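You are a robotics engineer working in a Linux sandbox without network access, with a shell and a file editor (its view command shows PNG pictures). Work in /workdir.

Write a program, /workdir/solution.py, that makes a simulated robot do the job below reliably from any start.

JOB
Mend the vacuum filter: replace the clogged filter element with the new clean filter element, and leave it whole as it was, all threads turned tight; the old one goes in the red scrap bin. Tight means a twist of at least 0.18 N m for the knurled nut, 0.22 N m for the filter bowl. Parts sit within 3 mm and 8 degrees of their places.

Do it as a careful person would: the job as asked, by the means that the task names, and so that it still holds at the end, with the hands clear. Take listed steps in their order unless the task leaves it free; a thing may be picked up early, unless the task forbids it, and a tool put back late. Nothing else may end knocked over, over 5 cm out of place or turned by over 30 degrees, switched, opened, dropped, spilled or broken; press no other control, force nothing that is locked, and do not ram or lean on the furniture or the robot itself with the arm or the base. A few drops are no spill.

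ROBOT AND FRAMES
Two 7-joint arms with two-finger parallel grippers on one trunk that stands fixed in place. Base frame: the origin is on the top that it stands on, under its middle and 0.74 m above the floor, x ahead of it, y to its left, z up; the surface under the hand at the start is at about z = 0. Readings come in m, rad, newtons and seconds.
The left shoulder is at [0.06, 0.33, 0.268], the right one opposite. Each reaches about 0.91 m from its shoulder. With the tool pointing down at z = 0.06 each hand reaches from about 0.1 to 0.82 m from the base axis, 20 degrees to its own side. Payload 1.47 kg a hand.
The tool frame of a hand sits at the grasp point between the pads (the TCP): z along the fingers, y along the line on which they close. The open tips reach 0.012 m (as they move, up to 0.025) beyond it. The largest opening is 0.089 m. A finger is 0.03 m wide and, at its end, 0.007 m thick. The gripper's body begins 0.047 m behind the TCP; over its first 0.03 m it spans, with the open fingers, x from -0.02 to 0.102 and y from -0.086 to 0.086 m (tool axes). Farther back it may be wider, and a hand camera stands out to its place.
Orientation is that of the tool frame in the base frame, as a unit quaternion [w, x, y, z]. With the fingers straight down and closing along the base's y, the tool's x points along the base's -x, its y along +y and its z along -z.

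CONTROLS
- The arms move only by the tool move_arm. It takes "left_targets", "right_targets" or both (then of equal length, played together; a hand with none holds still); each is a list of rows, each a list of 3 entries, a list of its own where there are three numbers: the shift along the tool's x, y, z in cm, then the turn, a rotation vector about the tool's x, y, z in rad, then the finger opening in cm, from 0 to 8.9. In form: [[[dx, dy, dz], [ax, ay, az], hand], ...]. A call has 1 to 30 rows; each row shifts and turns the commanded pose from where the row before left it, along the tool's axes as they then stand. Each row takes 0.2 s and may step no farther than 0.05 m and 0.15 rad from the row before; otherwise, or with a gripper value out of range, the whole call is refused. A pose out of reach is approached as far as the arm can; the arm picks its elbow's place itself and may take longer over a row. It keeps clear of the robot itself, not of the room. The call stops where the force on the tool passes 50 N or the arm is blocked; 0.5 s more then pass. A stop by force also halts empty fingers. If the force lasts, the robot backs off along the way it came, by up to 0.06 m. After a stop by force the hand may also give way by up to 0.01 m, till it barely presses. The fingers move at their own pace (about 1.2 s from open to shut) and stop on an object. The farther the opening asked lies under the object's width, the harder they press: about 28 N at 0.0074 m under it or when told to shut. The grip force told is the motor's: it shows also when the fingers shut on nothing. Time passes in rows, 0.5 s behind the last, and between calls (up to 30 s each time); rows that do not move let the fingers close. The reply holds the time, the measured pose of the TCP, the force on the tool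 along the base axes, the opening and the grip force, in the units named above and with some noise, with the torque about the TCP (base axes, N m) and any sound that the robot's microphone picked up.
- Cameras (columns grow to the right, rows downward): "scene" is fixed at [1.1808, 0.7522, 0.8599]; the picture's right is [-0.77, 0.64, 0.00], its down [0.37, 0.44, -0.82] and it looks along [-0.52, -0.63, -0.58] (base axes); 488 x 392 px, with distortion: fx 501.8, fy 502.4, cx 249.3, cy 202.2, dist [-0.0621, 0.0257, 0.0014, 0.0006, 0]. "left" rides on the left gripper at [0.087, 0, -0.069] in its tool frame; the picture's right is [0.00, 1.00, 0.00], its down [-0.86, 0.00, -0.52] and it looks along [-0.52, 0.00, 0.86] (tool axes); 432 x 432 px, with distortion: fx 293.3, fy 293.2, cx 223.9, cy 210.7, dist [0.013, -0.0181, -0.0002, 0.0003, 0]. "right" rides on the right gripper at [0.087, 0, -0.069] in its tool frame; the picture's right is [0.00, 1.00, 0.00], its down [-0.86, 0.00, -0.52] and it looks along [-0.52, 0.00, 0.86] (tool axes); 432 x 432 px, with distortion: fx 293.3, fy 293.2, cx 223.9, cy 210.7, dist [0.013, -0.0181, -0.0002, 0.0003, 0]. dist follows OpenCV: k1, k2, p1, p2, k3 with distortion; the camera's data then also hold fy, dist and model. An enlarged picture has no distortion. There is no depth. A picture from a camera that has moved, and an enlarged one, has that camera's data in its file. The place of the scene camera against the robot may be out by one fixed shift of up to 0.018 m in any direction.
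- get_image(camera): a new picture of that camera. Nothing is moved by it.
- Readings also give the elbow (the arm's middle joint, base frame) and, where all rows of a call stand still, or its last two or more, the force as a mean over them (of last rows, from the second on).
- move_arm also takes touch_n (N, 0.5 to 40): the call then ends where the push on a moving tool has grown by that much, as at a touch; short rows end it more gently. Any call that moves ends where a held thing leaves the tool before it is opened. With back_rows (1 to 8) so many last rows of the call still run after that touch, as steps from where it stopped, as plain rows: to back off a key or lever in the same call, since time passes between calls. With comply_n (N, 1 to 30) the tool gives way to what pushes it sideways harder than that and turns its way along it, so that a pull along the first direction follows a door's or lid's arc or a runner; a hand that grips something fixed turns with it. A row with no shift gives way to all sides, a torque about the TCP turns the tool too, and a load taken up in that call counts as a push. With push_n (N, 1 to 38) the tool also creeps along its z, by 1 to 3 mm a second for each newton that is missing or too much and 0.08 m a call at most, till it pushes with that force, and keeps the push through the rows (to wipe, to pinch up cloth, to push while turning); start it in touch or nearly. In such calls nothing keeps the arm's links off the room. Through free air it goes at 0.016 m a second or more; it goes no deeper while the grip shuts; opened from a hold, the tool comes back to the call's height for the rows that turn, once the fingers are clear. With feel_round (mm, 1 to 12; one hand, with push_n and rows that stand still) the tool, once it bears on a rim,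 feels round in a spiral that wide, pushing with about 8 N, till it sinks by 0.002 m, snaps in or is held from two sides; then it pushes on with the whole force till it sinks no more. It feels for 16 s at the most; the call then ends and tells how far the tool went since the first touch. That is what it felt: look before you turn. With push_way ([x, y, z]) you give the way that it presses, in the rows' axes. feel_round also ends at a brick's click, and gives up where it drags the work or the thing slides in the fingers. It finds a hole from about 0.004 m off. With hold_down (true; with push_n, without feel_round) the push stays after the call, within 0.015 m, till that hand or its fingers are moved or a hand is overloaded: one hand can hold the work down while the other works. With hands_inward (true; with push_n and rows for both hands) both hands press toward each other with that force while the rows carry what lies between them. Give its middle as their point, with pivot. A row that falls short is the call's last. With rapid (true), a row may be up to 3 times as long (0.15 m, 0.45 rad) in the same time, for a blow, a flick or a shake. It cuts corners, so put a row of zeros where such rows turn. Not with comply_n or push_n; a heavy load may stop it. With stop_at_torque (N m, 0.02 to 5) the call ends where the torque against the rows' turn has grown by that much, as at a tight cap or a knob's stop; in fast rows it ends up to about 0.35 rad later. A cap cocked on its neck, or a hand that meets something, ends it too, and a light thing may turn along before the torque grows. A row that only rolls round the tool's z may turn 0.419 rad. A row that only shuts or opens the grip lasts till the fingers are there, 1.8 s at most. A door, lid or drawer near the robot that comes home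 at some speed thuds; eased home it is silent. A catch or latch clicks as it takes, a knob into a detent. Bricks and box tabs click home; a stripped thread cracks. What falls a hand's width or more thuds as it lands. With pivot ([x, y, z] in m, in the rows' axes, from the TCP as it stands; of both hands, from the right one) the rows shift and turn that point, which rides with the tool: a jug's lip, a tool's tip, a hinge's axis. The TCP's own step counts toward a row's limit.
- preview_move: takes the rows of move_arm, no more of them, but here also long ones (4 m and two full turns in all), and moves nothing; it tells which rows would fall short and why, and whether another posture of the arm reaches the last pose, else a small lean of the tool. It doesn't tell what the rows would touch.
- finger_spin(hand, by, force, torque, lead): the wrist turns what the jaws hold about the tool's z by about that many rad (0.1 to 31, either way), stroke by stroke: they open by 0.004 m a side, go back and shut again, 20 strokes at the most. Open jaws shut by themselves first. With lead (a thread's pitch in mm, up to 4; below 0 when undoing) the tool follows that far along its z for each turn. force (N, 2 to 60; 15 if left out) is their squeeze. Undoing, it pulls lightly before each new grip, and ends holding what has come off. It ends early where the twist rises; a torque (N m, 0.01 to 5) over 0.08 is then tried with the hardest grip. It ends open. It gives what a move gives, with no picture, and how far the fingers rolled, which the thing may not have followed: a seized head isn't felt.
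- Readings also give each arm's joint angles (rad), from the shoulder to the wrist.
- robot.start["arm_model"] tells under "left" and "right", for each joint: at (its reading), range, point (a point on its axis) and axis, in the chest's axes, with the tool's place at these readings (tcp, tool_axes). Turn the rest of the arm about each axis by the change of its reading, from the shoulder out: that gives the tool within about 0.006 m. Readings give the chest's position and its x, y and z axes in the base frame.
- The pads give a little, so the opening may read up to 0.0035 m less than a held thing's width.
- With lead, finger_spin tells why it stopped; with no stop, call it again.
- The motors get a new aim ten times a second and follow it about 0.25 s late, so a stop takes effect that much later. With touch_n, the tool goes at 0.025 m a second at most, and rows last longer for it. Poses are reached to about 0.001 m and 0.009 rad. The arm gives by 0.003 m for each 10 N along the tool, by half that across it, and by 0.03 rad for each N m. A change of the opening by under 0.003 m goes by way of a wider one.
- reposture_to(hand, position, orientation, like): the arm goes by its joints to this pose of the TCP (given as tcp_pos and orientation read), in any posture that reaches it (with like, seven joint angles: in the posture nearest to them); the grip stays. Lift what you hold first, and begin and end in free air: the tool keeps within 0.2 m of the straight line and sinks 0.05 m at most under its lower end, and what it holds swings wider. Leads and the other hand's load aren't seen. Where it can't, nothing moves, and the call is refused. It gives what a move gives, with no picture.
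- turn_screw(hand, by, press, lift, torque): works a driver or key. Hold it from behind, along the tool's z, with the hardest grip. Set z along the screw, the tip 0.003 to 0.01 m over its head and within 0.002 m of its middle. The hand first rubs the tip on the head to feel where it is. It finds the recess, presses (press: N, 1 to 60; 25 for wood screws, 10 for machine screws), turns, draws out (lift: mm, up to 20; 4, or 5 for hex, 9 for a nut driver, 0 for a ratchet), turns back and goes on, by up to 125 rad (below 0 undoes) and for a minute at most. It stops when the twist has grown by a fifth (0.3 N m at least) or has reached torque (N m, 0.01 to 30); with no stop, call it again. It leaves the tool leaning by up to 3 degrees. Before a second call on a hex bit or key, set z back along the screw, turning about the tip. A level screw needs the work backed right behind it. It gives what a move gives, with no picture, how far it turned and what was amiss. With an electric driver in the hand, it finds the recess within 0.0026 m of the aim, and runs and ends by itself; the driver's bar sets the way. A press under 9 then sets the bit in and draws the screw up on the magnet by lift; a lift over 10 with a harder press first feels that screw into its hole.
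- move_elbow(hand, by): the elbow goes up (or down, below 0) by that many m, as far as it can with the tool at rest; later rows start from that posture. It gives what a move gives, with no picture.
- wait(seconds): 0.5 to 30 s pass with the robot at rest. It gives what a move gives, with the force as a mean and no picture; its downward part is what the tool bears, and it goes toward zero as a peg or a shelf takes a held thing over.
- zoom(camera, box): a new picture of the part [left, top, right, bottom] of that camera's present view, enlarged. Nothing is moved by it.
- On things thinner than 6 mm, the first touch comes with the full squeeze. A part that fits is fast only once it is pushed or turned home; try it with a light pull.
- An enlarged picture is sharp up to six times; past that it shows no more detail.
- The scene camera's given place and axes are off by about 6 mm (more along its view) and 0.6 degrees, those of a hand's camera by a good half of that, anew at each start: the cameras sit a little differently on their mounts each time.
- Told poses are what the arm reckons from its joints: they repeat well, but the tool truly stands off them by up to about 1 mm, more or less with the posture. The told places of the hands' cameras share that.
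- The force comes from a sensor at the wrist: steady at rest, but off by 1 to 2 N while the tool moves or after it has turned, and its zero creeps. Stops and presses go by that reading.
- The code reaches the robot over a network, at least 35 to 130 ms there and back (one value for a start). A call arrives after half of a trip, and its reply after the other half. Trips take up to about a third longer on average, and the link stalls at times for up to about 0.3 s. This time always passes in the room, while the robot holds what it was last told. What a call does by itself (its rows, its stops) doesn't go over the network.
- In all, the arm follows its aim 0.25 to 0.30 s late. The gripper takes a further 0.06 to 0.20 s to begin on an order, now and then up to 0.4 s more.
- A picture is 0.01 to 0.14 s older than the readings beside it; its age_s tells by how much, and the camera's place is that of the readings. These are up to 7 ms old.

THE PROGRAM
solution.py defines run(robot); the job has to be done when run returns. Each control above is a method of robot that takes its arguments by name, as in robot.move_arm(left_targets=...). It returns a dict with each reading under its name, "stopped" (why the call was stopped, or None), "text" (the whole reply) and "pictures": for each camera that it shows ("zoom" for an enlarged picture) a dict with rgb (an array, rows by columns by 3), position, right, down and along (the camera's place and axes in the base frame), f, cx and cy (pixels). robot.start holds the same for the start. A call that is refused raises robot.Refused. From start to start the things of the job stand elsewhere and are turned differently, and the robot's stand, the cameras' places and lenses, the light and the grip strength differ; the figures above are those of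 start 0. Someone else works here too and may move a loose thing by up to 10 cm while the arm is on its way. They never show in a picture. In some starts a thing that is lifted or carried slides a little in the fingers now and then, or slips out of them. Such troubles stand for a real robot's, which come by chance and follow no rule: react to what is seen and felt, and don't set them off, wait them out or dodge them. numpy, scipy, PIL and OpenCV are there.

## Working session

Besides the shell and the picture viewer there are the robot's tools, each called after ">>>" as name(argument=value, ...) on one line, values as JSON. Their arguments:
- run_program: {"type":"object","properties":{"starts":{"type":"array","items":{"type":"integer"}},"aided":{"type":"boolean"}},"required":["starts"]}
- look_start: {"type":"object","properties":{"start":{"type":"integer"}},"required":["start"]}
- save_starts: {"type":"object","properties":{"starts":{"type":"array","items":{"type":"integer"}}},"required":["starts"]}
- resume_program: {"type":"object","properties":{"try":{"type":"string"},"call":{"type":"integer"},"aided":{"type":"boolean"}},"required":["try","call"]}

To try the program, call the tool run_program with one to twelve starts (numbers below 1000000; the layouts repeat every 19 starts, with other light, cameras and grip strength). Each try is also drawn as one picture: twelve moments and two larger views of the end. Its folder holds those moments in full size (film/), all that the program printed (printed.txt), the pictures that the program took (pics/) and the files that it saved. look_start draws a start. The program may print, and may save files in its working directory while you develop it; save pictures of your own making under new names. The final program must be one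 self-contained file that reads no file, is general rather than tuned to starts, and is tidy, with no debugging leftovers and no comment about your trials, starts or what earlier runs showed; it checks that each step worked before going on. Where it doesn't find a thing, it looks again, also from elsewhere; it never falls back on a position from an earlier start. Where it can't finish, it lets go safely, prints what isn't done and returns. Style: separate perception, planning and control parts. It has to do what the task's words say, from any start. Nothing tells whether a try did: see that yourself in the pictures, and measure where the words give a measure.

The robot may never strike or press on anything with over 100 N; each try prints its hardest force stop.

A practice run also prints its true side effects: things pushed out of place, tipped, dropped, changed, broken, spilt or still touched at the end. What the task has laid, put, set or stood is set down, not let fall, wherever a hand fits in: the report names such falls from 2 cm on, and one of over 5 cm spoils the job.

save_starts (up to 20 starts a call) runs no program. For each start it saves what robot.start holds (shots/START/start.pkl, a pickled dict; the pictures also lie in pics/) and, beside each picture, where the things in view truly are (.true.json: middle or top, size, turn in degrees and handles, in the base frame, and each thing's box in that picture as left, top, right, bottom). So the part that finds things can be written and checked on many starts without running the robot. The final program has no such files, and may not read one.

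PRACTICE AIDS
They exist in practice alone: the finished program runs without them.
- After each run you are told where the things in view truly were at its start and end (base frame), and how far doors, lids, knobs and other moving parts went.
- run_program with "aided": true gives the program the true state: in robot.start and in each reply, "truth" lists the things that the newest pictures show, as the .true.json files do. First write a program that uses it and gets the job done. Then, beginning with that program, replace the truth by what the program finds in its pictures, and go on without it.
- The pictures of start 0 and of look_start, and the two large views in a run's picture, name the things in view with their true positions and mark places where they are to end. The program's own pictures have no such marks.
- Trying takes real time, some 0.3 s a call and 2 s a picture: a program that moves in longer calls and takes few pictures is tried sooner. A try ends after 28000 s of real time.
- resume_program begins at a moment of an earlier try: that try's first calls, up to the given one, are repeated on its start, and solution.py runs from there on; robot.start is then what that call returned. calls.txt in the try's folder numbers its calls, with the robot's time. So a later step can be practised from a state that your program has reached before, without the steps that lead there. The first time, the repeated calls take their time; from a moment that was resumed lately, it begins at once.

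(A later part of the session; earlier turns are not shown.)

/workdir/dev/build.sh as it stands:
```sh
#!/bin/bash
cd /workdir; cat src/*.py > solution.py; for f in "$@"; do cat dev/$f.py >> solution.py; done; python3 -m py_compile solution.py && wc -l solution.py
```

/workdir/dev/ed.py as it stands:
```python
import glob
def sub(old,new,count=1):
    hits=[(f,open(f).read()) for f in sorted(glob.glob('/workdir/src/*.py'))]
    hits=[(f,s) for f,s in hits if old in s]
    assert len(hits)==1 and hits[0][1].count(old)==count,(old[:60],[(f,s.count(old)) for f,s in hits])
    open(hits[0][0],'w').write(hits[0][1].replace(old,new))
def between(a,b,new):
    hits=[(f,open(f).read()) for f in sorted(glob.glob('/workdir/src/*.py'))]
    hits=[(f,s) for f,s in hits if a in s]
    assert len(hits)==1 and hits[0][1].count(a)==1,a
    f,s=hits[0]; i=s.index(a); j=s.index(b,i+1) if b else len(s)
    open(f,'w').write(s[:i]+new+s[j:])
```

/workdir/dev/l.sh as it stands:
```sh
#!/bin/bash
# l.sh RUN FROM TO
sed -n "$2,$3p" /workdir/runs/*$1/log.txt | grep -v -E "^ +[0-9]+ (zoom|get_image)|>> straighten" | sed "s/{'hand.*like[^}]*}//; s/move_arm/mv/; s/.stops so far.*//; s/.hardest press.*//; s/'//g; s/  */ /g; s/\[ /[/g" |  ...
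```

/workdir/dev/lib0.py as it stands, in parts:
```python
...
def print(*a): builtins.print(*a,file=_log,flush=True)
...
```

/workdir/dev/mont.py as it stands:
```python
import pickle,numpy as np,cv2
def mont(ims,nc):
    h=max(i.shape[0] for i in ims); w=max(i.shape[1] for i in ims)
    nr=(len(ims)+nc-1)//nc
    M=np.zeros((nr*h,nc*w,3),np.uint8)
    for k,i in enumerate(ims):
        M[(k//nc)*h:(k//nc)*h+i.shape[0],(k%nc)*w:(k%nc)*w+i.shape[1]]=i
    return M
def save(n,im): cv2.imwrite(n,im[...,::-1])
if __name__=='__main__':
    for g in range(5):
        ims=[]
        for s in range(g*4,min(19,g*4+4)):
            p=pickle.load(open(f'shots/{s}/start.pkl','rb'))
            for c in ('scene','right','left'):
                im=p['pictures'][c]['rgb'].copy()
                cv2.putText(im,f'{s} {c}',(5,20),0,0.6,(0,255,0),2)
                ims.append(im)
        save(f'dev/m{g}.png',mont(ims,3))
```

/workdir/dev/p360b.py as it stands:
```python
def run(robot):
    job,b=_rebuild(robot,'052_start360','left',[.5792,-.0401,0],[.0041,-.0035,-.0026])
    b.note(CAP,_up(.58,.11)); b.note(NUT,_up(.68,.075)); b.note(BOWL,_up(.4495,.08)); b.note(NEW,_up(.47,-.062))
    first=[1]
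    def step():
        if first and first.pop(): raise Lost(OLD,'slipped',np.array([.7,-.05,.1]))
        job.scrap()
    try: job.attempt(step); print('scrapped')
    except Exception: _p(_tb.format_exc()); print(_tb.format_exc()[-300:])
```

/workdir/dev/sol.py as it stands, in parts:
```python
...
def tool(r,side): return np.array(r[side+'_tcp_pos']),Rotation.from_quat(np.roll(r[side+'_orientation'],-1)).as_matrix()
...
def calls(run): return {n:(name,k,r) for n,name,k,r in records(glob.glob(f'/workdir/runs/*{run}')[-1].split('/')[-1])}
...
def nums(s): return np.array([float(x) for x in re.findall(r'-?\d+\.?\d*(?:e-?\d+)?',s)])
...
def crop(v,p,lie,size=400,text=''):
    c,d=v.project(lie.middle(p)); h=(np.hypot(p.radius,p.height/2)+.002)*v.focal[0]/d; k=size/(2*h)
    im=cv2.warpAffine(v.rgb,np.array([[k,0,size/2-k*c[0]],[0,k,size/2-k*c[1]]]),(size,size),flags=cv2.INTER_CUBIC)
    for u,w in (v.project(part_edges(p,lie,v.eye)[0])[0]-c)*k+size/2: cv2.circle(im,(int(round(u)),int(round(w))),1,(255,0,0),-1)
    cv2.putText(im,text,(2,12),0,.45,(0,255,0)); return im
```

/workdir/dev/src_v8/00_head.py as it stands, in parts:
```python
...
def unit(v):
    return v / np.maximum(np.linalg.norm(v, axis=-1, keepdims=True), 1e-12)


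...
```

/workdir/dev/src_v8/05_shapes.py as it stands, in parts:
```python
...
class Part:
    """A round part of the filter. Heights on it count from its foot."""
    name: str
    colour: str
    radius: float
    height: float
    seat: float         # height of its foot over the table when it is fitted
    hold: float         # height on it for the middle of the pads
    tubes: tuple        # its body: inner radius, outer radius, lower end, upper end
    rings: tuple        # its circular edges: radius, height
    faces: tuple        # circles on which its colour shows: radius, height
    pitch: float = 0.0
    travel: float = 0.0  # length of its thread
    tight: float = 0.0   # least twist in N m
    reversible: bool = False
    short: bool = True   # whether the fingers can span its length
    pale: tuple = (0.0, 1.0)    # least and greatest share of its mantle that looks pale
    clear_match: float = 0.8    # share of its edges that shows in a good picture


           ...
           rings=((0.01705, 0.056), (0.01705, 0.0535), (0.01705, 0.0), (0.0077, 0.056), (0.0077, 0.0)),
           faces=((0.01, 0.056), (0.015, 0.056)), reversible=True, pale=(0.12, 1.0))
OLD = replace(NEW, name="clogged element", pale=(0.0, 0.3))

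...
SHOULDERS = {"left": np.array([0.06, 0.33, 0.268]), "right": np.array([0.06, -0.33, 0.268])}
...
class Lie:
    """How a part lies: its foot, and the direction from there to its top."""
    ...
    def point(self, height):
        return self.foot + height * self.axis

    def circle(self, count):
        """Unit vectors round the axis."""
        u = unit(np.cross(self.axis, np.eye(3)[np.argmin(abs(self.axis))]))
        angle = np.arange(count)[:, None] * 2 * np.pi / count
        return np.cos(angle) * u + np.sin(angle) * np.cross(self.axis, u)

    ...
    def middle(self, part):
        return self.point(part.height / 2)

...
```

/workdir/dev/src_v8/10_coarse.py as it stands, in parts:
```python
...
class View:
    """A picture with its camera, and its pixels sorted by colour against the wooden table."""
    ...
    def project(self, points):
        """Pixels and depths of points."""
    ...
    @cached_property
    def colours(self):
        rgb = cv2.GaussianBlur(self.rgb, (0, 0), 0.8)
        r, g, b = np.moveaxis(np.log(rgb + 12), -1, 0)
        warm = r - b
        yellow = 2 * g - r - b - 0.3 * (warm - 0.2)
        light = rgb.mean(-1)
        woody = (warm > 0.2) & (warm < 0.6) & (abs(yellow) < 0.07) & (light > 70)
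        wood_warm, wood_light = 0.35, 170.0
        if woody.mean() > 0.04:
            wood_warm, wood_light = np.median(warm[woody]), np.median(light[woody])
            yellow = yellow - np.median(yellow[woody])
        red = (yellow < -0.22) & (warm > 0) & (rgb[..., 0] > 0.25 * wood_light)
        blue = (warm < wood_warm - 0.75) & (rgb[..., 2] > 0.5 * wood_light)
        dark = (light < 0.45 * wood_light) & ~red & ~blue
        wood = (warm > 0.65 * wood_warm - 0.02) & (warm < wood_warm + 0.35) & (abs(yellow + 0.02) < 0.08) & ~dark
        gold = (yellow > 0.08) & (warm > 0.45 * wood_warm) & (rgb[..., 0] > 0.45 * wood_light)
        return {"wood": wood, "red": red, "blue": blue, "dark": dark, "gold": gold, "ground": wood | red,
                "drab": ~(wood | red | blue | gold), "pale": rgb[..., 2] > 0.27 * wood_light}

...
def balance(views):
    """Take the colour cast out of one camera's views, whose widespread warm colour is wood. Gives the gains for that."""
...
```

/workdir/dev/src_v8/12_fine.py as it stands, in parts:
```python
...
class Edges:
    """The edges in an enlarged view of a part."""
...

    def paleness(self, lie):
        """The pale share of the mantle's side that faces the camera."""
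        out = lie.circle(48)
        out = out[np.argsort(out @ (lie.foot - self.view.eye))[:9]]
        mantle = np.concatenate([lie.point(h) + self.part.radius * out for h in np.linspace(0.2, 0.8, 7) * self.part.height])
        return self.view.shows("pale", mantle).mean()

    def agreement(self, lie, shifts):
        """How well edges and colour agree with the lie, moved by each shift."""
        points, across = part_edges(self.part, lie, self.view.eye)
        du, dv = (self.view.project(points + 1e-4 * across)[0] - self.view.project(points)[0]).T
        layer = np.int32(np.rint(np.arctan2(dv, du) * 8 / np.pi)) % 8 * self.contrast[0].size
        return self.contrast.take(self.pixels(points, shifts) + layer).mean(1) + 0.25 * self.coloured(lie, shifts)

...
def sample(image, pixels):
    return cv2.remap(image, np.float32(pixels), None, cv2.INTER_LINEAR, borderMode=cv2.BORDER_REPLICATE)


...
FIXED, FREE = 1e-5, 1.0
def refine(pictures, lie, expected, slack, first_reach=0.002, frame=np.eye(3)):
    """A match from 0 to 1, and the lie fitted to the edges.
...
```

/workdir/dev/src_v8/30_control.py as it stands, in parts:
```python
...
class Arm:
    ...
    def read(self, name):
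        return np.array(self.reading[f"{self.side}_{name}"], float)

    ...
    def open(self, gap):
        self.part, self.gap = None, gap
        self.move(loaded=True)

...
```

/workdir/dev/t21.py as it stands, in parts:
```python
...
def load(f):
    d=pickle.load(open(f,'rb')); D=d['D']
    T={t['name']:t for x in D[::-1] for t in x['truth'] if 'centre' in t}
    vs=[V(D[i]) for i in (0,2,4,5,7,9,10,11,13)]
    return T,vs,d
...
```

View /workdir/dev/m.png

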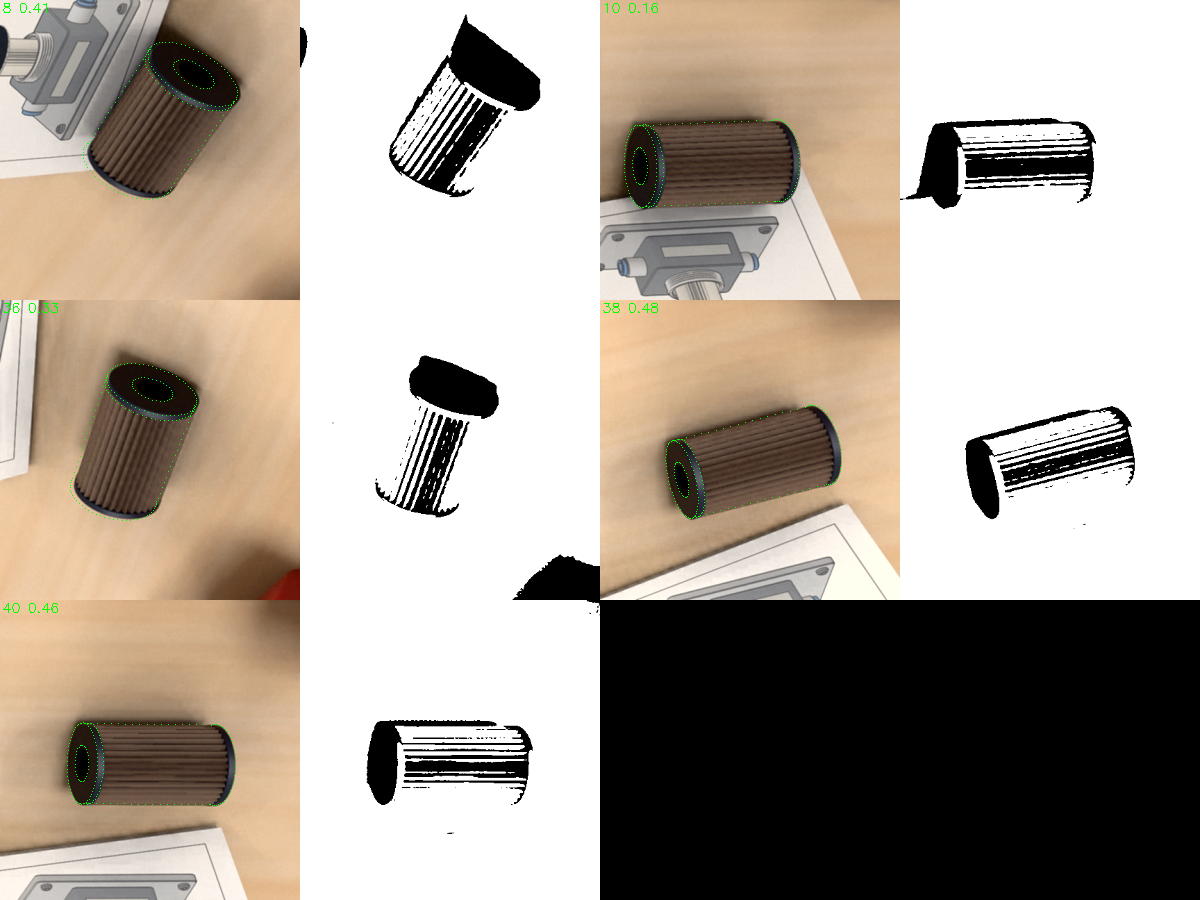

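```bash
cd /workdir/dev; cat > t32.py <<'E'
from sol import *
from multiprocessing import Pool
def one(d):
    if not os.path.exists(d+'/log.txt') or not os.path.exists(d+'/rec.pkl'): return []
    res=[]; shift=None; z=[]; C=None; name=None; T={}
    if '056_' in d or '055_' in d: shift=np.array([.0041,-.0035,-.0026])
    L=open(d+'/log.txt').read().split('\n')
    if '056_' in d: L=L[:130]
    for l in L:
        if '= stud' in l: shift=nums(l)[3:]
        elif l.startswith('>> examine'): name=l.split('[')[1].split(',')[0]; z=[]
        elif ' zoom ' in l: z.append(int(l.split()[0]))
        elif '= fit_anyhow' in l and shift is not None and len(shift)==3 and name and 'element' in name:
            x=nums(l); lie=Lie(x[1:4]/1e3,unit(x[4:7]))
            try:
                if C is None:
                    C=calls(d.split('/')[-1]); G={}
                    for s in SHOULDERS:
                        vs=[View(C[n][2]['pictures'][s]) for n in C if C[n][0]=='get_image' and C[n][1]['camera']==s][:4]
                        G[s]=balance(vs) if vs else 1
                vs=[]
                for n in z:
                    cam=C[n][1]['camera']; m=n-1
                    while isinstance(C[m][2],str) or cam+'_tcp_pos' not in C[m][2]: m-=1
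                    vs.append(View(C[n][2]['pictures']['zoom'],tool(C[m][2],cam)[1]@shift,gains=G[cam]))
                P=[Edges(v,OLD,lie.middle(OLD),0.0013) for v in vs]
                m,lie=refine(P,lie,lie,[FREE]*6,0.002)
            except Exception as e: print(d,e); continue
            if m>0.6:
                out=[]
                for v in vs:
                    o=lie.circle(96); o=o[np.argsort(o@(lie.foot-v.eye))[:24]]
                    pts=np.concatenate([lie.point(h)+OLD.radius*o for h in np.linspace(.2,.8,9)*OLD.height])
                    px=v.project(pts)[0]; rgb=cv2.GaussianBlur(v.rgb,(0,0),.8); col=sample(rgb,px[None])[0]
                    w=v.colours['wood']; out.append((col,np.median(rgb[w],0) if w.mean()>.04 else None))
                res.append((d.split('/')[-1],z[0],name,x[0],m,lie.middle(OLD),lie.axis,out,np.uint8(np.clip(crop(vs[0],OLD,lie,120),0,255))))
    return res
if __name__=='__main__':
    with Pool(4) as p: R=sum(p.map(one,sorted(glob.glob('/workdir/runs/*')),1),[])
    pickle.dump(R,open('/tmp/mantles.pkl','wb')); print(len(R),sum(r[2][2]=='o' for r in R))
E
nproc; time python3 t32.py | tail -5
```

```text
2
232 64
real	1m30.574s
user	2m51.444s
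sys	0m5.324s
```

```bash
cd /workdir/dev; cat > t33.py <<'E'
import pickle,numpy as np,cv2
from mont import *
R=pickle.load(open('/tmp/mantles.pkl','rb'))
F=[]
for r in R:
    b=[];w=[];t=[]
    for col,wood in r[7]:
        wl=170 if wood is None else wood.mean()
        b.append(np.percentile(col[:,2],70)/wl)
        c=col.mean(0); w.append(np.log((c[0]+12)/(c[2]+12))-(0.35 if wood is None else np.log((wood[0]+12)/(wood[2]+12))))
    F.append((np.mean(b),np.mean(w)))
F=np.array(F)
im=np.full((900,1300,3),255,np.uint8)
for r,(b,w) in zip(R,F):
    x=int(min(b,1.2)*1000); y=int(np.clip(450-w*1100,25,870))
    th=cv2.resize(r[8],(36,36),interpolation=cv2.INTER_AREA); im[y-18:y+18,x-18:x+18]=th
for r,(b,w) in zip(R,F):
    x=int(min(b,1.2)*1000); y=int(np.clip(450-w*1100,25,870))
    cv2.circle(im,(x,y),3,(255,0,0) if r[2][2]=='o' else (0,0,255),-1 if abs(r[6][2])>.7 else 1)
for b in np.arange(0,1.25,.1): cv2.putText(im,f'{b:.1f}',(int(b*1000),895),0,.4,(0,0,0))
for w in np.arange(-.3,.4,.1): cv2.putText(im,f'{w:.1f}',(0,int(450-w*1100)),0,.4,(0,0,0))
save('m.png',im)
E
python3 t33.py
```

```text
Traceback (most recent call last):
  File "/workdir/dev/t33.py", line 16, in <module>
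    th=cv2.resize(r[8],(36,36),interpolation=cv2.INTER_AREA); im[y-18:y+18,x-18:x+18]=th
                                                              ~~^^^^^^^^^^^^^^^^^^^^^
ValueError: could not broadcast input array from shape (36,36,3) into shape (36,0,3)
```

View /workdir/dev/m.png

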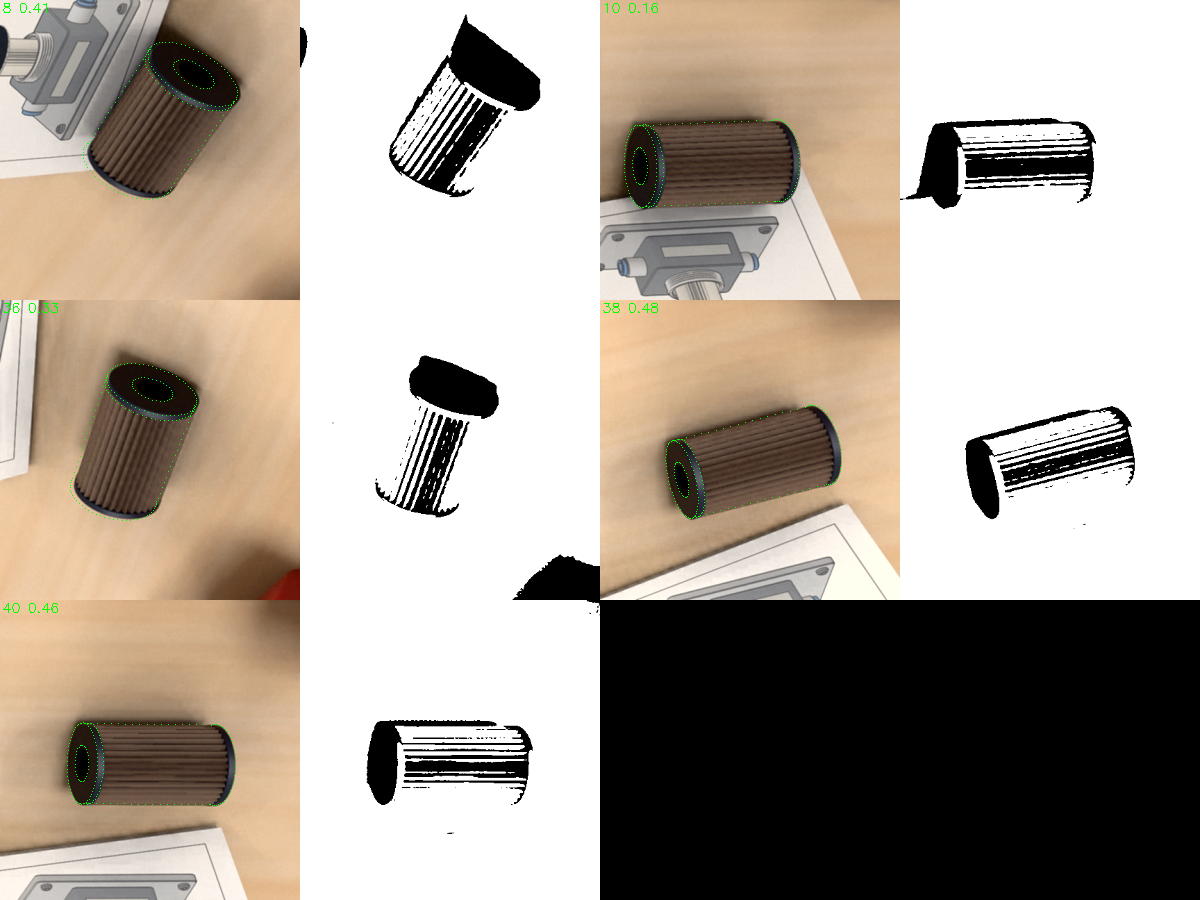

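```bash
cd /workdir/dev; sed -i 's/int(min(b,1.2)\*1000)/int(np.clip(b,.02,1.2)*1000)/g' t33.py; python3 t33.py
```

```text
(no output)
```

View /workdir/dev/m.png

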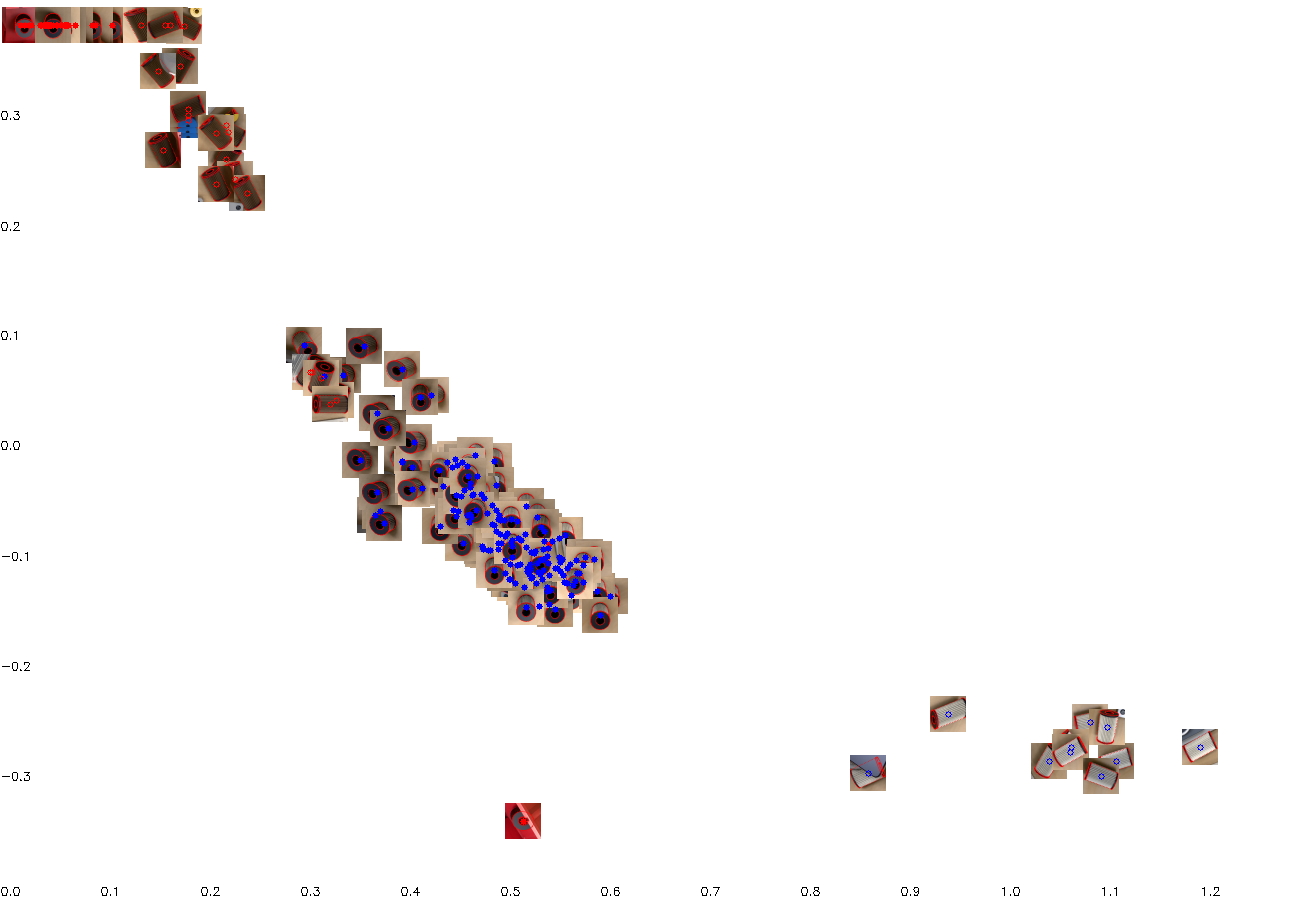

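```bash
cd /workdir/dev; grep -n '"pale"\|\.pale\b\|paleness' ../src/*.py; cat > e53.py <<'E'
from ed import *
between('''    def paleness(self, lie):''','''    def agreement(''','''    def paleness(self, lie):
        """How pale the mantle's side is that faces the camera, allowing for the light that falls from above."""
        out = lie.circle(96)
        out = out[np.argsort(out @ (lie.foot - self.view.eye))[:24]]
        mantle = np.array([lie.point(h) + self.part.radius * out for h in np.linspace(0.2, 0.8, 9) * self.part.height])
        shown = sample(self.view.colours["pale"], self.view.project(mantle)[0])
        return np.percentile(shown / (1 + 1.5 * np.maximum(out[:, 2], 0)), 70)

''')
sub('''"pale": rgb[..., 2] > 0.27 * wood_light}''','''"pale": rgb[..., 2] / wood_light}''')
sub('''    def colours(self):
''','''    def colours(self):
        """A mask for each colour; for "pale" a degree."""
''')
sub('''    pale: tuple = (0.0, 1.0)    # least and greatest share of its mantle that looks pale''','''    pale: tuple = (0.0, np.inf)  # least and greatest paleness of its mantle''')
sub('pale=(0.12, 1.0))','pale=(0.17, np.inf))')
sub('pale=(0.0, 0.3))','pale=(0.0, 0.25))')
E
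python3 e53.py
python3 - <<'E'
s=open('t32.py').read()
i=s.index("                out=[]\n"); j=s.index("                res.append")
s=s[:i]+"                out=np.mean([e.paleness(lie) for e in P])\n"+s[j:]
open('t34.py','w').write(s)
E
python3 t34.py | tail -3; python3 -c "
import pickle,numpy as np
R=pickle.load(open('/tmp/mantles.pkl','rb'))
for old in (1,0):
  for up in (1,0):
    v=np.sort([r[7] for r in R if (r[2][2]=='o')==old and (abs(r[6][2])>.7)==up]); print(old,up,len(v),v[:6].round(2),v[-8:].round(2))
for r in R:
  if r[2][2]=='o' and r[7]>.2: print(r[:7])
"
```

```text
../src/10_coarse.py:63:                "drab": ~(wood | red | blue | gold), "pale": rgb[..., 2] > 0.27 * wood_light}
../src/12_fine.py:63:    def paleness(self, lie):
../src/12_fine.py:68:        return self.view.shows("pale", mantle).mean()
../src/12_fine.py:215:    return match * (part.pale[0] <= np.mean([edges.paleness(lie) for edges in pictures]) <= part.pale[1]), lie
232 64
1 1 42 [0.02 0.02 0.02 0.03 0.03 0.04] [0.07 0.07 0.08 0.09 0.1  0.11 0.28 0.55]
1 0 22 [0.07 0.07 0.07 0.07 0.07 0.08] [0.1  0.1  0.11 0.14 0.14 0.14 0.15 0.15]
0 1 158 [0.3  0.32 0.34 0.36 0.36 0.37] [0.58 0.58 0.58 0.58 0.59 0.6  0.6  0.61]
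0 0 10 [0.4  0.41 0.45 0.46 0.47 0.48] [0.45 0.46 0.47 0.48 0.48 0.48 0.49 0.53]
('021_start133', 157, 'clogged element', np.float64(0.9387), np.float32(0.91722673), array([ 0.45830699, -0.03078186,  0.02820388]), array([-4.75468346e-06,  1.49426747e-04,  9.99999989e-01]))
('052_start360', 177, 'clogged element', np.float64(0.0), np.float32(0.65532523), array([0.85830841, 0.06307631, 0.02648025]), array([-0.62815019, -0.02216806,  0.77777626]))
```

```bash
cd /workdir/dev; sed -i 's/^def run(robot):/TRIES=5\ndef run(robot):/' p360b.py; ./build.sh wrap pres p360b
```

```text
1952 solution.py
```

>>> resume_program(try="051_start360", call=242, aided=true)

```text
start 360: the program ran to its end; ended at 620 s after 110 calls; force stops 0; side effects: none; picture: runs/057_start360/film.png
truly, at the start (base frame, m): clean filter element middle [0.47, -0.062, 0.028], turned -159.0 degrees; baffle cap middle [0.58, -0.04, 0.1], turned 180.0 degrees; knurled nut middle [0.58, -0.04, 0.114], turned 180.0 degrees; filter bowl middle [0.58, -0.04, 0.088], turned 180.0 degrees; clogged filter element middle [0.58, -0.04, 0.07], turned -180.0 degrees; red scrap bin top [0.861, 0.05, 0.003], turned 163.0 degrees; leaflet middle [0.629, -0.257, 0.133], turned -169.0 degrees
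truly, at the end (base frame, m): clean filter element middle [0.47, -0.062, 0.028], turned -159.0 degrees; baffle cap middle [0.58, 0.11, 0.006], turned -167.0 degrees; knurled nut middle [0.681, 0.075, 0.013], turned -34.0 degrees; filter bowl middle [0.45, 0.08, 0.046], turned -42.0 degrees; clogged filter element middle [0.87, 0.043, 0.031], turned -171.0 degrees; red scrap bin top [0.863, 0.05, 0.003], turned 164.0 degrees; red scrap bin middle [0.866, 0.062, 0.038], turned 164.0 degrees; leaflet middle [0.629, -0.257, 0.133], turned -169.0 degrees
scrapped
```

```bash
cd /workdir/dev; cp -r ../src src_v9; ./build.sh wrap abuse
```

```text
1979 solution.py
```

>>> run_program(starts=[5001,5003,5005,5007,5009,5011,5013,5015], aided=true)

```text
start 5001: the program ran to its end; ended at 1078 s after 617 calls; force stops 0; side effects: filter clogged was dropped, not set down; picture: runs/058_start5001/film.png
truly, at the start (base frame, m): clean filter element middle [0.244, -0.21, 0.028], turned -163.0 degrees; baffle cap middle [0.29, 0.03, 0.1], turned -90.0 degrees; knurled nut middle [0.29, 0.03, 0.114], turned -90.0 degrees; filter bowl middle [0.29, 0.03, 0.088], turned -90.0 degrees; clogged filter element middle [0.29, 0.03, 0.07], turned -90.0 degrees; red scrap bin top [0.205, 0.193, 0.003], turned -99.0 degrees; leaflet middle [0.522, 0.07, 0.133], turned -100.0 degrees; red scrap bin middle [0.192, 0.195, 0.038], turned -99.0 degrees
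truly, at the end (base frame, m): clean filter element middle [0.29, 0.03, 0.07], turned -161.0 degrees; baffle cap middle [0.29, 0.031, 0.1], turned -86.0 degrees; knurled nut middle [0.29, 0.03, 0.114], turned -157.0 degrees; filter bowl middle [0.29, 0.03, 0.088], turned 74.0 degrees; clogged filter element middle [0.173, 0.201, 0.02], turned 166.0 degrees; red scrap bin top [0.205, 0.194, 0.003], turned -99.0 degrees; leaflet middle [0.522, 0.07, 0.133], turned -100.0 degrees; red scrap bin middle [0.192, 0.196, 0.038], turned -99.0 degrees
!! pick_up the clean element is not where it was
The element is changed, nut and bowl are tight, and the old element is in the bin.

start 5003: the program ran to its end; ended at 1327 s after 692 calls; force stops 0; side effects: none; picture: runs/058_start5003/film.png
truly, at the start (base frame, m): clean filter element middle [0.441, 0.005, 0.028], turned 81.0 degrees; baffle cap middle [0.58, -0.04, 0.1], turned 180.0 degrees; knurled nut middle [0.58, -0.04, 0.114], turned 180.0 degrees; filter bowl middle [0.58, -0.04, 0.088], turned 180.0 degrees; clogged filter element middle [0.58, -0.04, 0.07], turned -180.0 degrees; red scrap bin top [0.809, -0.001, 0.003], turned -149.0 degrees; leaflet middle [0.703, -0.243, 0.133], turned 171.0 degrees
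truly, at the end (base frame, m): clean filter element middle [0.58, -0.04, 0.07], turned 76.0 degrees; baffle cap middle [0.58, -0.04, 0.1], turned -144.0 degrees; knurled nut middle [0.58, -0.04, 0.114], turned -2.0 degrees; filter bowl middle [0.58, -0.04, 0.088], turned 64.0 degrees; clogged filter element middle [0.821, 0.001, 0.031], turned -150.0 degrees; red scrap bin top [0.809, -0.001, 0.003], turned -149.0 degrees; leaflet middle [0.703, -0.243, 0.133], turned 171.0 degrees; red scrap bin middle [0.803, 0.01, 0.038], turned -149.0 degrees
!! pick_up the clean element is not where it was
The element is changed, nut and bowl are tight, and the old element is in the bin.

start 5005: the program ran to its end; ended at 702 s after 348 calls; force stops 0; side effects: none; picture: runs/058_start5005/film.png
truly, at the start (base frame, m): clean filter element middle [0.192, -0.132, 0.028], turned -73.0 degrees; baffle cap middle [0.24, -0.02, 0.1], turned -90.0 degrees; knurled nut middle [0.24, -0.02, 0.114], turned -90.0 degrees; filter bowl middle [0.24, -0.02, 0.088], turned -90.0 degrees; clogged filter element middle [0.24, -0.02, 0.07], turned -90.0 degrees; red scrap bin top [0.236, 0.164, 0.003], turned -112.0 degrees; leaflet middle [0.471, -0.116, 0.133], turned -88.0 degrees; red scrap bin middle [0.224, 0.169, 0.038], turned -112.0 degrees
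truly, at the end (base frame, m): clean filter element middle [0.192, -0.132, 0.028], turned -73.0 degrees; baffle cap middle [0.24, -0.019, 0.1], turned -60.0 degrees; knurled nut middle [0.291, -0.15, 0.008], turned -172.0 degrees; filter bowl middle [0.183, -0.327, 0.027], turned 34.0 degrees; clogged filter element middle [0.24, -0.02, 0.07], turned -89.0 degrees; red scrap bin top [0.236, 0.164, 0.003], turned -112.0 degrees
!! locate the baffle cap is not to be found
                                  ^^^^^^^^^^^^^^^^^^^^^^^^^^^^^^^^^^^^^^^^^
RuntimeError: not found

start 5007: the program ran to its end; ended at 2121 s after 1246 calls; force stops 0; side effects: none; picture: runs/058_start5007/film.png
truly, at the start (base frame, m): clean filter element middle [0.24, -0.178, 0.028], turned 14.0 degrees; baffle cap middle [0.29, -0.07, 0.1], turned -90.0 degrees; knurled nut middle [0.29, -0.07, 0.114], turned -90.0 degrees; filter bowl middle [0.29, -0.07, 0.088], turned -90.0 degrees; clogged filter element middle [0.29, -0.07, 0.07], turned -90.0 degrees; red scrap bin top [0.228, 0.152, 0.003], turned -90.0 degrees; leaflet middle [0.52, -0.075, 0.133], turned -108.0 degrees; red scrap bin middle [0.215, 0.152, 0.038], turned -90.0 degrees
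truly, at the end (base frame, m): clean filter element middle [0.29, -0.07, 0.07], turned 57.0 degrees; baffle cap middle [0.371, 0.041, 0.02], turned -40.0 degrees; knurled nut middle [0.162, -0.068, 0.008], turned -74.0 degrees; filter bowl middle [0.341, -0.38, 0.046], turned -134.0 degrees; clogged filter element middle [0.233, 0.147, 0.031], turned -175.0 degrees; red scrap bin top [0.228, 0.152, 0.003], turned -90.0 degrees; leaflet middle [0.52, -0.075, 0.133], turned -108.0 degrees; red scrap bin middle [0.215, 0.152, 0.038], turned -90.0 degrees
!! unscrew the right arm did not get where it was sent
!! unscrew the right arm did not get where it was sent
!! pick_up the clean element is not where it was
!! pick_up the baffle cap is not where it was
!! pick_up the baffle cap is not where it was
!! fetch the baffle cap cannot be got upright
!! fetch the baffle cap cannot be got upright
!! fetch the baffle cap cannot be got upright
!! fetch the baffle cap cannot be got upright
Stopped because the baffle cap cannot be got upright. Not done: fit the baffle cap; fit the knurled nut; fit the filter bowl; take the hand away.

start 5009: the program ran to its end; ended at 1211 s after 635 calls; force stops 0; side effects: none; picture: runs/058_start5009/film.png
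truly, at the start (base frame, m): clean filter element middle [0.351, -0.197, 0.028], turned 36.0 degrees; baffle cap middle [0.39, 0.03, 0.1], turned -90.0 degrees; knurled nut middle [0.39, 0.03, 0.114], turned -90.0 degrees; filter bowl middle [0.39, 0.03, 0.088], turned -90.0 degrees; clogged filter element middle [0.39, 0.03, 0.07], turned -90.0 degrees; red scrap bin middle [0.253, 0.201, 0.038], turned -128.0 degrees; leaflet middle [0.698, 0.006, 0.133], turned -87.0 degrees
truly, at the end (base frame, m): clean filter element middle [0.39, 0.03, 0.07], turned -35.0 degrees; baffle cap middle [0.39, 0.03, 0.1], turned -26.0 degrees; knurled nut middle [0.39, 0.03, 0.114], turned 122.0 degrees; filter bowl middle [0.39, 0.03, 0.088], turned -77.0 degrees; clogged filter element middle [0.266, 0.187, 0.031], turned 162.0 degrees; red scrap bin top [0.263, 0.193, 0.003], turned -128.0 degrees; red scrap bin middle [0.253, 0.201, 0.038], turned -128.0 degrees; leaflet middle [0.698, 0.006, 0.133], turned -87.0 degrees
The element is changed, nut and bowl are tight, and the old element is in the bin.

start 5011: the program ran to its end; ended at 618 s after 355 calls; force stops 0; side effects: filter baffle on the floor; picture: runs/058_start5011/film.png
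truly, at the start (base frame, m): clean filter element middle [0.402, -0.211, 0.028], turned 16.0 degrees; baffle cap middle [0.39, -0.07, 0.1], turned -90.0 degrees; knurled nut middle [0.39, -0.07, 0.114], turned -90.0 degrees; filter bowl middle [0.39, -0.07, 0.088], turned -90.0 degrees; clogged filter element middle [0.39, -0.07, 0.07], turned -90.0 degrees; red scrap bin top [0.269, 0.176, 0.003], turned -93.0 degrees; red scrap bin middle [0.255, 0.177, 0.038], turned -93.0 degrees; leaflet middle [0.594, -0.022, 0.133], turned -94.0 degrees
truly, at the end (base frame, m): clean filter element middle [0.39, -0.07, 0.07], turned -161.0 degrees; baffle cap middle [-0.755, 1.479, -0.719], turned -40.0 degrees; knurled nut middle [0.277, -0.118, 0.008], turned -32.0 degrees; filter bowl middle [0.222, -0.02, 0.046], turned 93.0 degrees; clogged filter element middle [0.273, 0.169, 0.031], turned -167.0 degrees; red scrap bin top [0.269, 0.176, 0.003], turned -93.0 degrees; leaflet middle [0.594, -0.022, 0.133], turned -94.0 degrees; red scrap bin middle [0.255, 0.177, 0.038], turned -93.0 degrees
!! locate on the floor
('on the floor')
                     ^^^^^^^^^^^^^^^^^^^^^^^^^^^^^^^^^^
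RuntimeError: on the floor

start 5013: the program ran to its end; ended at 1296 s after 711 calls; force stops 0; side effects: none; picture: runs/058_start5013/film.png
truly, at the start (base frame, m): clean filter element middle [0.481, -0.087, 0.028], turned 172.0 degrees; baffle cap middle [0.58, -0.04, 0.1], turned 180.0 degrees; knurled nut middle [0.58, -0.04, 0.114], turned 180.0 degrees; filter bowl middle [0.58, -0.04, 0.088], turned 180.0 degrees; clogged filter element middle [0.58, -0.04, 0.07], turned -180.0 degrees; leaflet middle [0.636, -0.286, 0.133], turned -164.0 degrees
truly, at the end (base frame, m): clean filter element middle [0.58, -0.04, 0.07], turned -33.0 degrees; baffle cap middle [0.58, -0.04, 0.1], turned -118.0 degrees; knurled nut middle [0.58, -0.04, 0.114], turned 1.0 degrees; filter bowl middle [0.58, -0.04, 0.088], turned 58.0 degrees; clogged filter element middle [0.757, 0.061, 0.031], turned -24.0 degrees; red scrap bin top [0.751, 0.065, 0.003], turned -159.0 degrees; red scrap bin middle [0.746, 0.077, 0.038], turned -159.0 degrees; leaflet middle [0.636, -0.286, 0.133], turned -164.0 degrees
The element is changed, nut and bowl are tight, and the old element is in the bin.

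start 5015: the program ran to its end; ended at 623 s after 314 calls; force stops 0; side effects: none; picture: runs/058_start5015/film.png
truly, at the start (base frame, m): clean filter element middle [0.47, -0.062, 0.028], turned -159.0 degrees; baffle cap middle [0.58, -0.04, 0.1], turned 180.0 degrees; knurled nut middle [0.58, -0.04, 0.114], turned 180.0 degrees; filter bowl middle [0.58, -0.04, 0.088], turned 180.0 degrees; clogged filter element middle [0.58, -0.04, 0.07], turned -180.0 degrees; red scrap bin top [0.861, 0.05, 0.003], turned 163.0 degrees; leaflet middle [0.629, -0.257, 0.133], turned -169.0 degrees
truly, at the end (base frame, m): clean filter element middle [0.47, -0.062, 0.028], turned -159.0 degrees; baffle cap middle [0.408, -0.031, 0.006], turned 162.0 degrees; knurled nut middle [0.58, 0.099, 0.008], turned -19.0 degrees; filter bowl middle [0.451, 0.08, 0.046], turned -42.0 degrees; clogged filter element middle [0.764, 0.099, 0.017], turned -25.0 degrees; red scrap bin top [0.868, 0.04, 0.003], turned 164.0 degrees; leaflet middle [0.629, -0.257, 0.133], turned -169.0 degrees
!! pick_up the fingers do not get round the clogged element
!! pick_up the clogged element is out of reach
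!! pick_up the fingers do not get round the clogged element
!! pick_up the fingers do not get round the clogged element
!! pick_up the clogged element is out of reach
Stopped because the clogged element is out of reach. Not done: put the clogged element in the bin; fit the clean element; fit the baffle cap; fit the knurled nut; fit the filter bowl; take the hand away.
```

```bash
cd /workdir; n=$(grep -n "INJECT baffle" runs/058_start5005/log.txt | head -1 | cut -d: -f1); W=190 dev/l.sh 058_start5005 $((n-4)) $((n+75)) | grep -v reposture; echo; n=$(grep -n "!! unscrew" runs/058_start5007/log.txt | head -1 | cut -d: -f1); W=260 dev/l.sh 058_start5007 $((n-14)) $((n+26))
```

```text
 175 355.2 r mv 2 [240. -19.5 156.5] F [0.2, 0.1, 0.0] Tz 0.0 gap 0.04 24.3 q [0.8 -0.3 0.2 2.5 0.1 0.9 -1.9] el 0.02 
 T baffle cap [0.24, -0.02, 0.136] tilt 0 yaw -89.0 [0.13, 0.142]
>> put_aside [right]
 = reachable [[0.1337,Pose[279.7 -229.2 26.5],2.23,0.00]] [0.1337,Pose[279.7 -229.2 26.5],2.23,0.00] 0.0s
!! INJECT baffle cap 0 17
 177 360.3 r mv 17 [280.2 -229.7 47. ] F [-0.1, 0.5, -0.4] Tz -0.01 gap 0.0313 0.0 q [0.5 -0.4 -0.1 3. -0.1 0.5 -1.8] el -0.01 
 T baffle cap [0.24, -0.019, 0.1] tilt 0 yaw -60.0 [0.094, 0.106]
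!! put_aside Lost(the baffle cap slipped out of the fingers)
 178 361.2 r mv 2 [279.7 -229.5 125.5] F [0.3, 0.2, -0.1] Tz 0.0 gap 0.0313 0.0 q [0.5 -0.7 -0. 3. -0. 0.9 -1.8] el -0.01 
>> locate [baffle cap]
 179 363.9 r mv 9 [290.3 -169.7 310.1] F [0.0, 0.2, -0.2] Tz -0.01 gap 0.0889 0.1 q [0.7 -0.7 -0. 2.4 -0. 1.4 -2.1] el -0.01 
 = suspects [[.,.,.]] [[0.2218 0.0107 0.05 ],[0.2098 0.0747 0.01 ],[0.2498 -0.0013 0.05 ],[0.2338 0.0547 0.01 ]] 0.7s
## suspects baffle cap ([0.24, -0.019, 0.1], 0) [34, 98, 20, 73]
>> examine [baffle cap,[0.2218 0.0107 0.05 ]]
 185 374.5 r mv 13 [219.5 10. 209.9] F [-0.2, 0.8, -0.7] Tz 0.02 gap 0.0889 0.0 q [0.8 -0.3 0.3 2.4 0.1 1. 2. ] el 0.02 
 = fit_anyhow [baffle cap] [0.3481,Lie[232. 1. 64.1][0.41 -0.75 0.52]] 5.9s
## fit baffle cap 0.35 err [-6. 15. -33.] tilt 59 true 0
 = examine [baffle cap] [0.3481,Lie[232. 1. 64.1][0.41 -0.75 0.52]] 6.1s
>> examine [baffle cap,[0.2098 0.0747 0.01 ]]
 191 388.9 r mv 6 [209.8 74.8 169.7] F [0.4, 0.2, 0.2] Tz 0.0 gap 0.0889 0.0 q [0.9 -0.1 0.3 2.3 0. 0.9 -2.1] el 0.0 
 = fit_anyhow [baffle cap] [0.1457,Lie[217.1 64.9 19.9][0.22 -0.93 0.28]] 3.9s
## fit baffle cap 0.15 err [-22. 78. -78.] tilt 74 true 0
 = examine [baffle cap] [0.1457,Lie[217.1 64.9 19.9][0.22 -0.93 0.28]] 4.1s
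>> examine [baffle cap,[0.2498 -0.0013 0.05 ]]
 197 401.5 r mv 7 [249.7 -0.3 210.4] F [-0.2, 0.9, -0.4] Tz 0.0 gap 0.0889 0.0 q [0.7 -0.3 0.3 2.4 0.1 1. 2. ] el 0.03 
 = fit_anyhow [baffle cap] [0.4934,Lie[237.5 -17.6 40.8][0.08 0.07 0.99]] 7.2s
## fit baffle cap 0.49 err [-2. 2. -53.] tilt 6 true 0
 = examine [baffle cap] [0.4934,Lie[237.5 -17.6 40.8][0.08 0.07 0.99]] 7.4s
>> examine [baffle cap,[0.2338 0.0547 0.01 ]]
 203 417.0 r mv 5 [235.1 54.9 170.2] F [0.1, -0.1, 1.0] Tz 0.0 gap 0.0889 0.1 q [0.8 -0.1 0.3 2.3 0. 0.9 -2.1] el 0.01 
 = fit_anyhow [baffle cap] [0.1928,Lie[233.2 44.3 20.2][0.37 -0.79 0.49]] 4.6s
## fit baffle cap 0.19 err [-5. 59. -77.] tilt 61 true 0
 = examine [baffle cap] [0.1928,Lie[233.2 44.3 20.2][0.37 -0.79 0.49]] 4.9s
 209 432.1 r mv 16 [289.8 -170.3 309.7] F [0.2, 1.1, 0.0] Tz 0.01 gap 0.0889 0.0 q [0.5 -0.7 0.1 2.4 0.1 1.4 2. ] el 0.03 
 = suspects [[.,.,.]] [[0.2216 0.0783 0.01 ],[0.2176 0.0463 0.01 ],[0.1896 0.0023 0.01 ],[0.2456 0.0303 0.05 ]] 0.7s
## suspects baffle cap ([0.24, -0.019, 0.1], 0) [99, 69, 54, 49]
>> examine [baffle cap,[0.2216 0.0783 0.01 ]]
 215 443.6 r mv 17 [219.7 80.2 170.3] F [-0.2, -0.1, 0.6] Tz 0.0 gap 0.0889 0.1 q [0.8 -0. 0.4 2.2 0. 0.9 -2.1] el 0.0 
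 = fit_anyhow [baffle cap] [0.0737,Lie[225.9 74. 0. ][-0. 0. 1.]] 4.3s
## fit baffle cap 0.07 err [-14. 93. -94.] tilt 0 true 0
 = examine [baffle cap] [0.0737,Lie[225.9 74. 0. ][-0. 0. 1.]] 4.6s
>> examine [baffle cap,[0.2176 0.0463 0.01 ]]
 221 455.6 r mv 2 [220.4 45.2 170.1] F [0.0, 1.1, -1.0] Tz 0.01 gap 0.0889 0.0 q [0.7 -0.2 0.5 2.4 0.1 0.9 2. ] el 0.02 

 = examine [filter bowl] [0.0000,Lie[407.3 -217.8 -0. ][0. -0. 1.]] 18.0s
>> remove [filter bowl]
>> take_off [filter bowl]
 = reachable [[0.0249,Pose[289.9 -68.8 125. ],-1.55,0.00]] [0.0249,Pose[289.9 -68.8 125. ],-1.55,0.00] 0.0s
 116 254.5 r mv 10 [289.6 -68. 173.9] F [-1.0, -2.8, 5.2] Tz -0.01 gap 0.0748 0.1 q [0.7 -0.3 0.1 2.5 0.1 0.9 2.4] el 0.01 
 = fit_on_stud [filter bowl] [0.5072,Lie[289.9 -68.8 47.4][-0. -0. 1.]] 0.2s
 118 257.2 r mv 9 {touch_n: 6} [289.9 -68.9 131. ] F [0.3, 0.2, 0.1] Tz 0.0 gap 0.0745 0.1 q [0.7 -0.3 0.1 2.6 0.1 0.8 2.4] el 0.01 
>> unscrew [filter bowl,0.0474]
 119 258.1 r mv 1 [289.8 -69.1 130.7] F [0.3, 0.2, -0.6] Tz 0.0 gap 0.0745 0.1 q [0.7 -0.3 0.2 2.6 0.1 0.8 2.5] el 0.01 
 = fit_on_stud [filter bowl] [0.4800,Lie[289.9 -68.8 47.8][0. 0. 1.]] 0.2s
 121 259.8 r mv 1 [290.1 -69.1 130.8] F [1.5, -0.2, -0.5] Tz -0.01 gap 0.0556 26.1 q [0.7 -0.3 0.2 2.6 0.1 0.8 2.5] el 0.01 
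 122 264.8 r mv 21 [289.2 -69.7 132.4] F [1.7, -0.1, -4.1] Tz -0.04 gap 0.0559 26.2 q [1.4 -0.3 -0.5 2.6 -0.2 0.8 -2.3] el -0.05 {stopped: 21 (right hand): the held thing left the tool}
!! unscrew Trouble(the right arm did not get where it was sent)
 123 266.1 r mv 1 [288.4 -69.7 132.1] F [0.9, 2.0, -4.2] Tz 0.01 gap 0.0712 0.2 q [1.4 -0.3 -0.5 2.6 -0.2 0.8 -2.3] el -0.05 
 124 267.2 r mv 2 [288.3 -70.3 173.1] F [1.5, 2.5, -4.4] Tz 0.01 gap 0.0712 0.3 q [1.4 -0.4 -0.5 2.6 -0.2 0.9 -2.3] el -0.06 
>> remove [filter bowl]
>> take_off [filter bowl]
 = reachable [[0.0249,Pose[289.9 -68.8 125. ],-1.55,0.00]] [0.0249,Pose[289.9 -68.8 125. ],-1.55,0.00] 0.1s
 126 268.6 r mv 2 [289. -68.8 185.1] F [0.7, 2.1, -4.6] Tz 0.01 gap 0.074 0.0 q [1.4 -0.4 -0.5 2.5 -0.2 1. -2.3] el -0.06 
 127 274.8 r reposture_t 0 [289.7 -68.8 185. ] F [-0.1, 0.2, -0.1] Tz -0.01 gap 0.074 0.1 q [1.3 -0.4 -0.4 2.5 -0.2 1. 2.6] el -0.05 
 128 275.7 r mv 1 [289.5 -68.9 173.3] F [-0.2, -0.4, -0.4] Tz 0.0 gap 0.074 0.2 q [1.3 -0.4 -0.4 2.6 -0.2 0.9 2.6] el -0.04 
 = fit_on_stud [filter bowl] [0.5525,Lie[289.9 -68.8 48.3][0. 0. 1.]] 0.1s
 130 278.4 r mv 9 {touch_n: 6} [289.6 -69.2 131.6] F [0.1, 0.4, 0.4] Tz 0.0 gap 0.074 0.1 q [1.3 -0.3 -0.4 2.6 -0.2 0.8 2.5] el -0.03 
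>> unscrew [filter bowl,0.0483]
 131 279.3 r mv 1 [290. -68.7 131.7] F [0.1, 0.7, 0.2] Tz 0.0 gap 0.074 0.0 q [1.3 -0.3 -0.4 2.6 -0.2 0.8 2.5] el -0.03 
 = fit_on_stud [filter bowl] [0.5102,Lie[289.9 -68.8 48.2][0. 0. 1.]] 0.2s
 133 281.1 r mv 1 [290.1 -68.7 131.8] F [0.2, 0.3, 0.6] Tz -0.01 gap 0.0556 27.6 q [1.3 -0.3 -0.4 2.6 -0.2 0.8 2.5] el -0.03 
 134 285.9 r mv 21 [290.3 -69.2 133.4] F [1.7, 1.9, -6.3] Tz 0.01 gap 0.0556 27.2 q [2.2 -0.9 -1.2 2.5 -0.9 1.2 -2.3] el -0.22 
 T filter bowl [0.289, -0.07, 0.095] tilt 1 yaw 23.0 [0.049, 0.142]
 135 287.2 r mv 3 {touch_n: 4} [289.7 -69.1 139.5] F [0.3, -0.1, -0.2] Tz -0.01 gap 0.0556 27.5 q [2.2 -0.9 -1.2 2.5 -0.9 1.2 -2.3] el -0.22 
 T filter bowl [0.289, -0.07, 0.101] tilt 1 yaw 22.0 [0.055, 0.148]
 = unscrew [filter bowl] Lie[289.7 -69.1 56.3][0. 0. 1.] 0.2s
>> lift [filter bowl,Lie[289.7 -69.1 56.3][0. 0. 1.]]
>> take [filter bowl,Lie[289.7 -69.1 56.3][0. 0. 1.]]
 = grip Lie[-0.2 -0. 83.2][0. 0. -1.]
```

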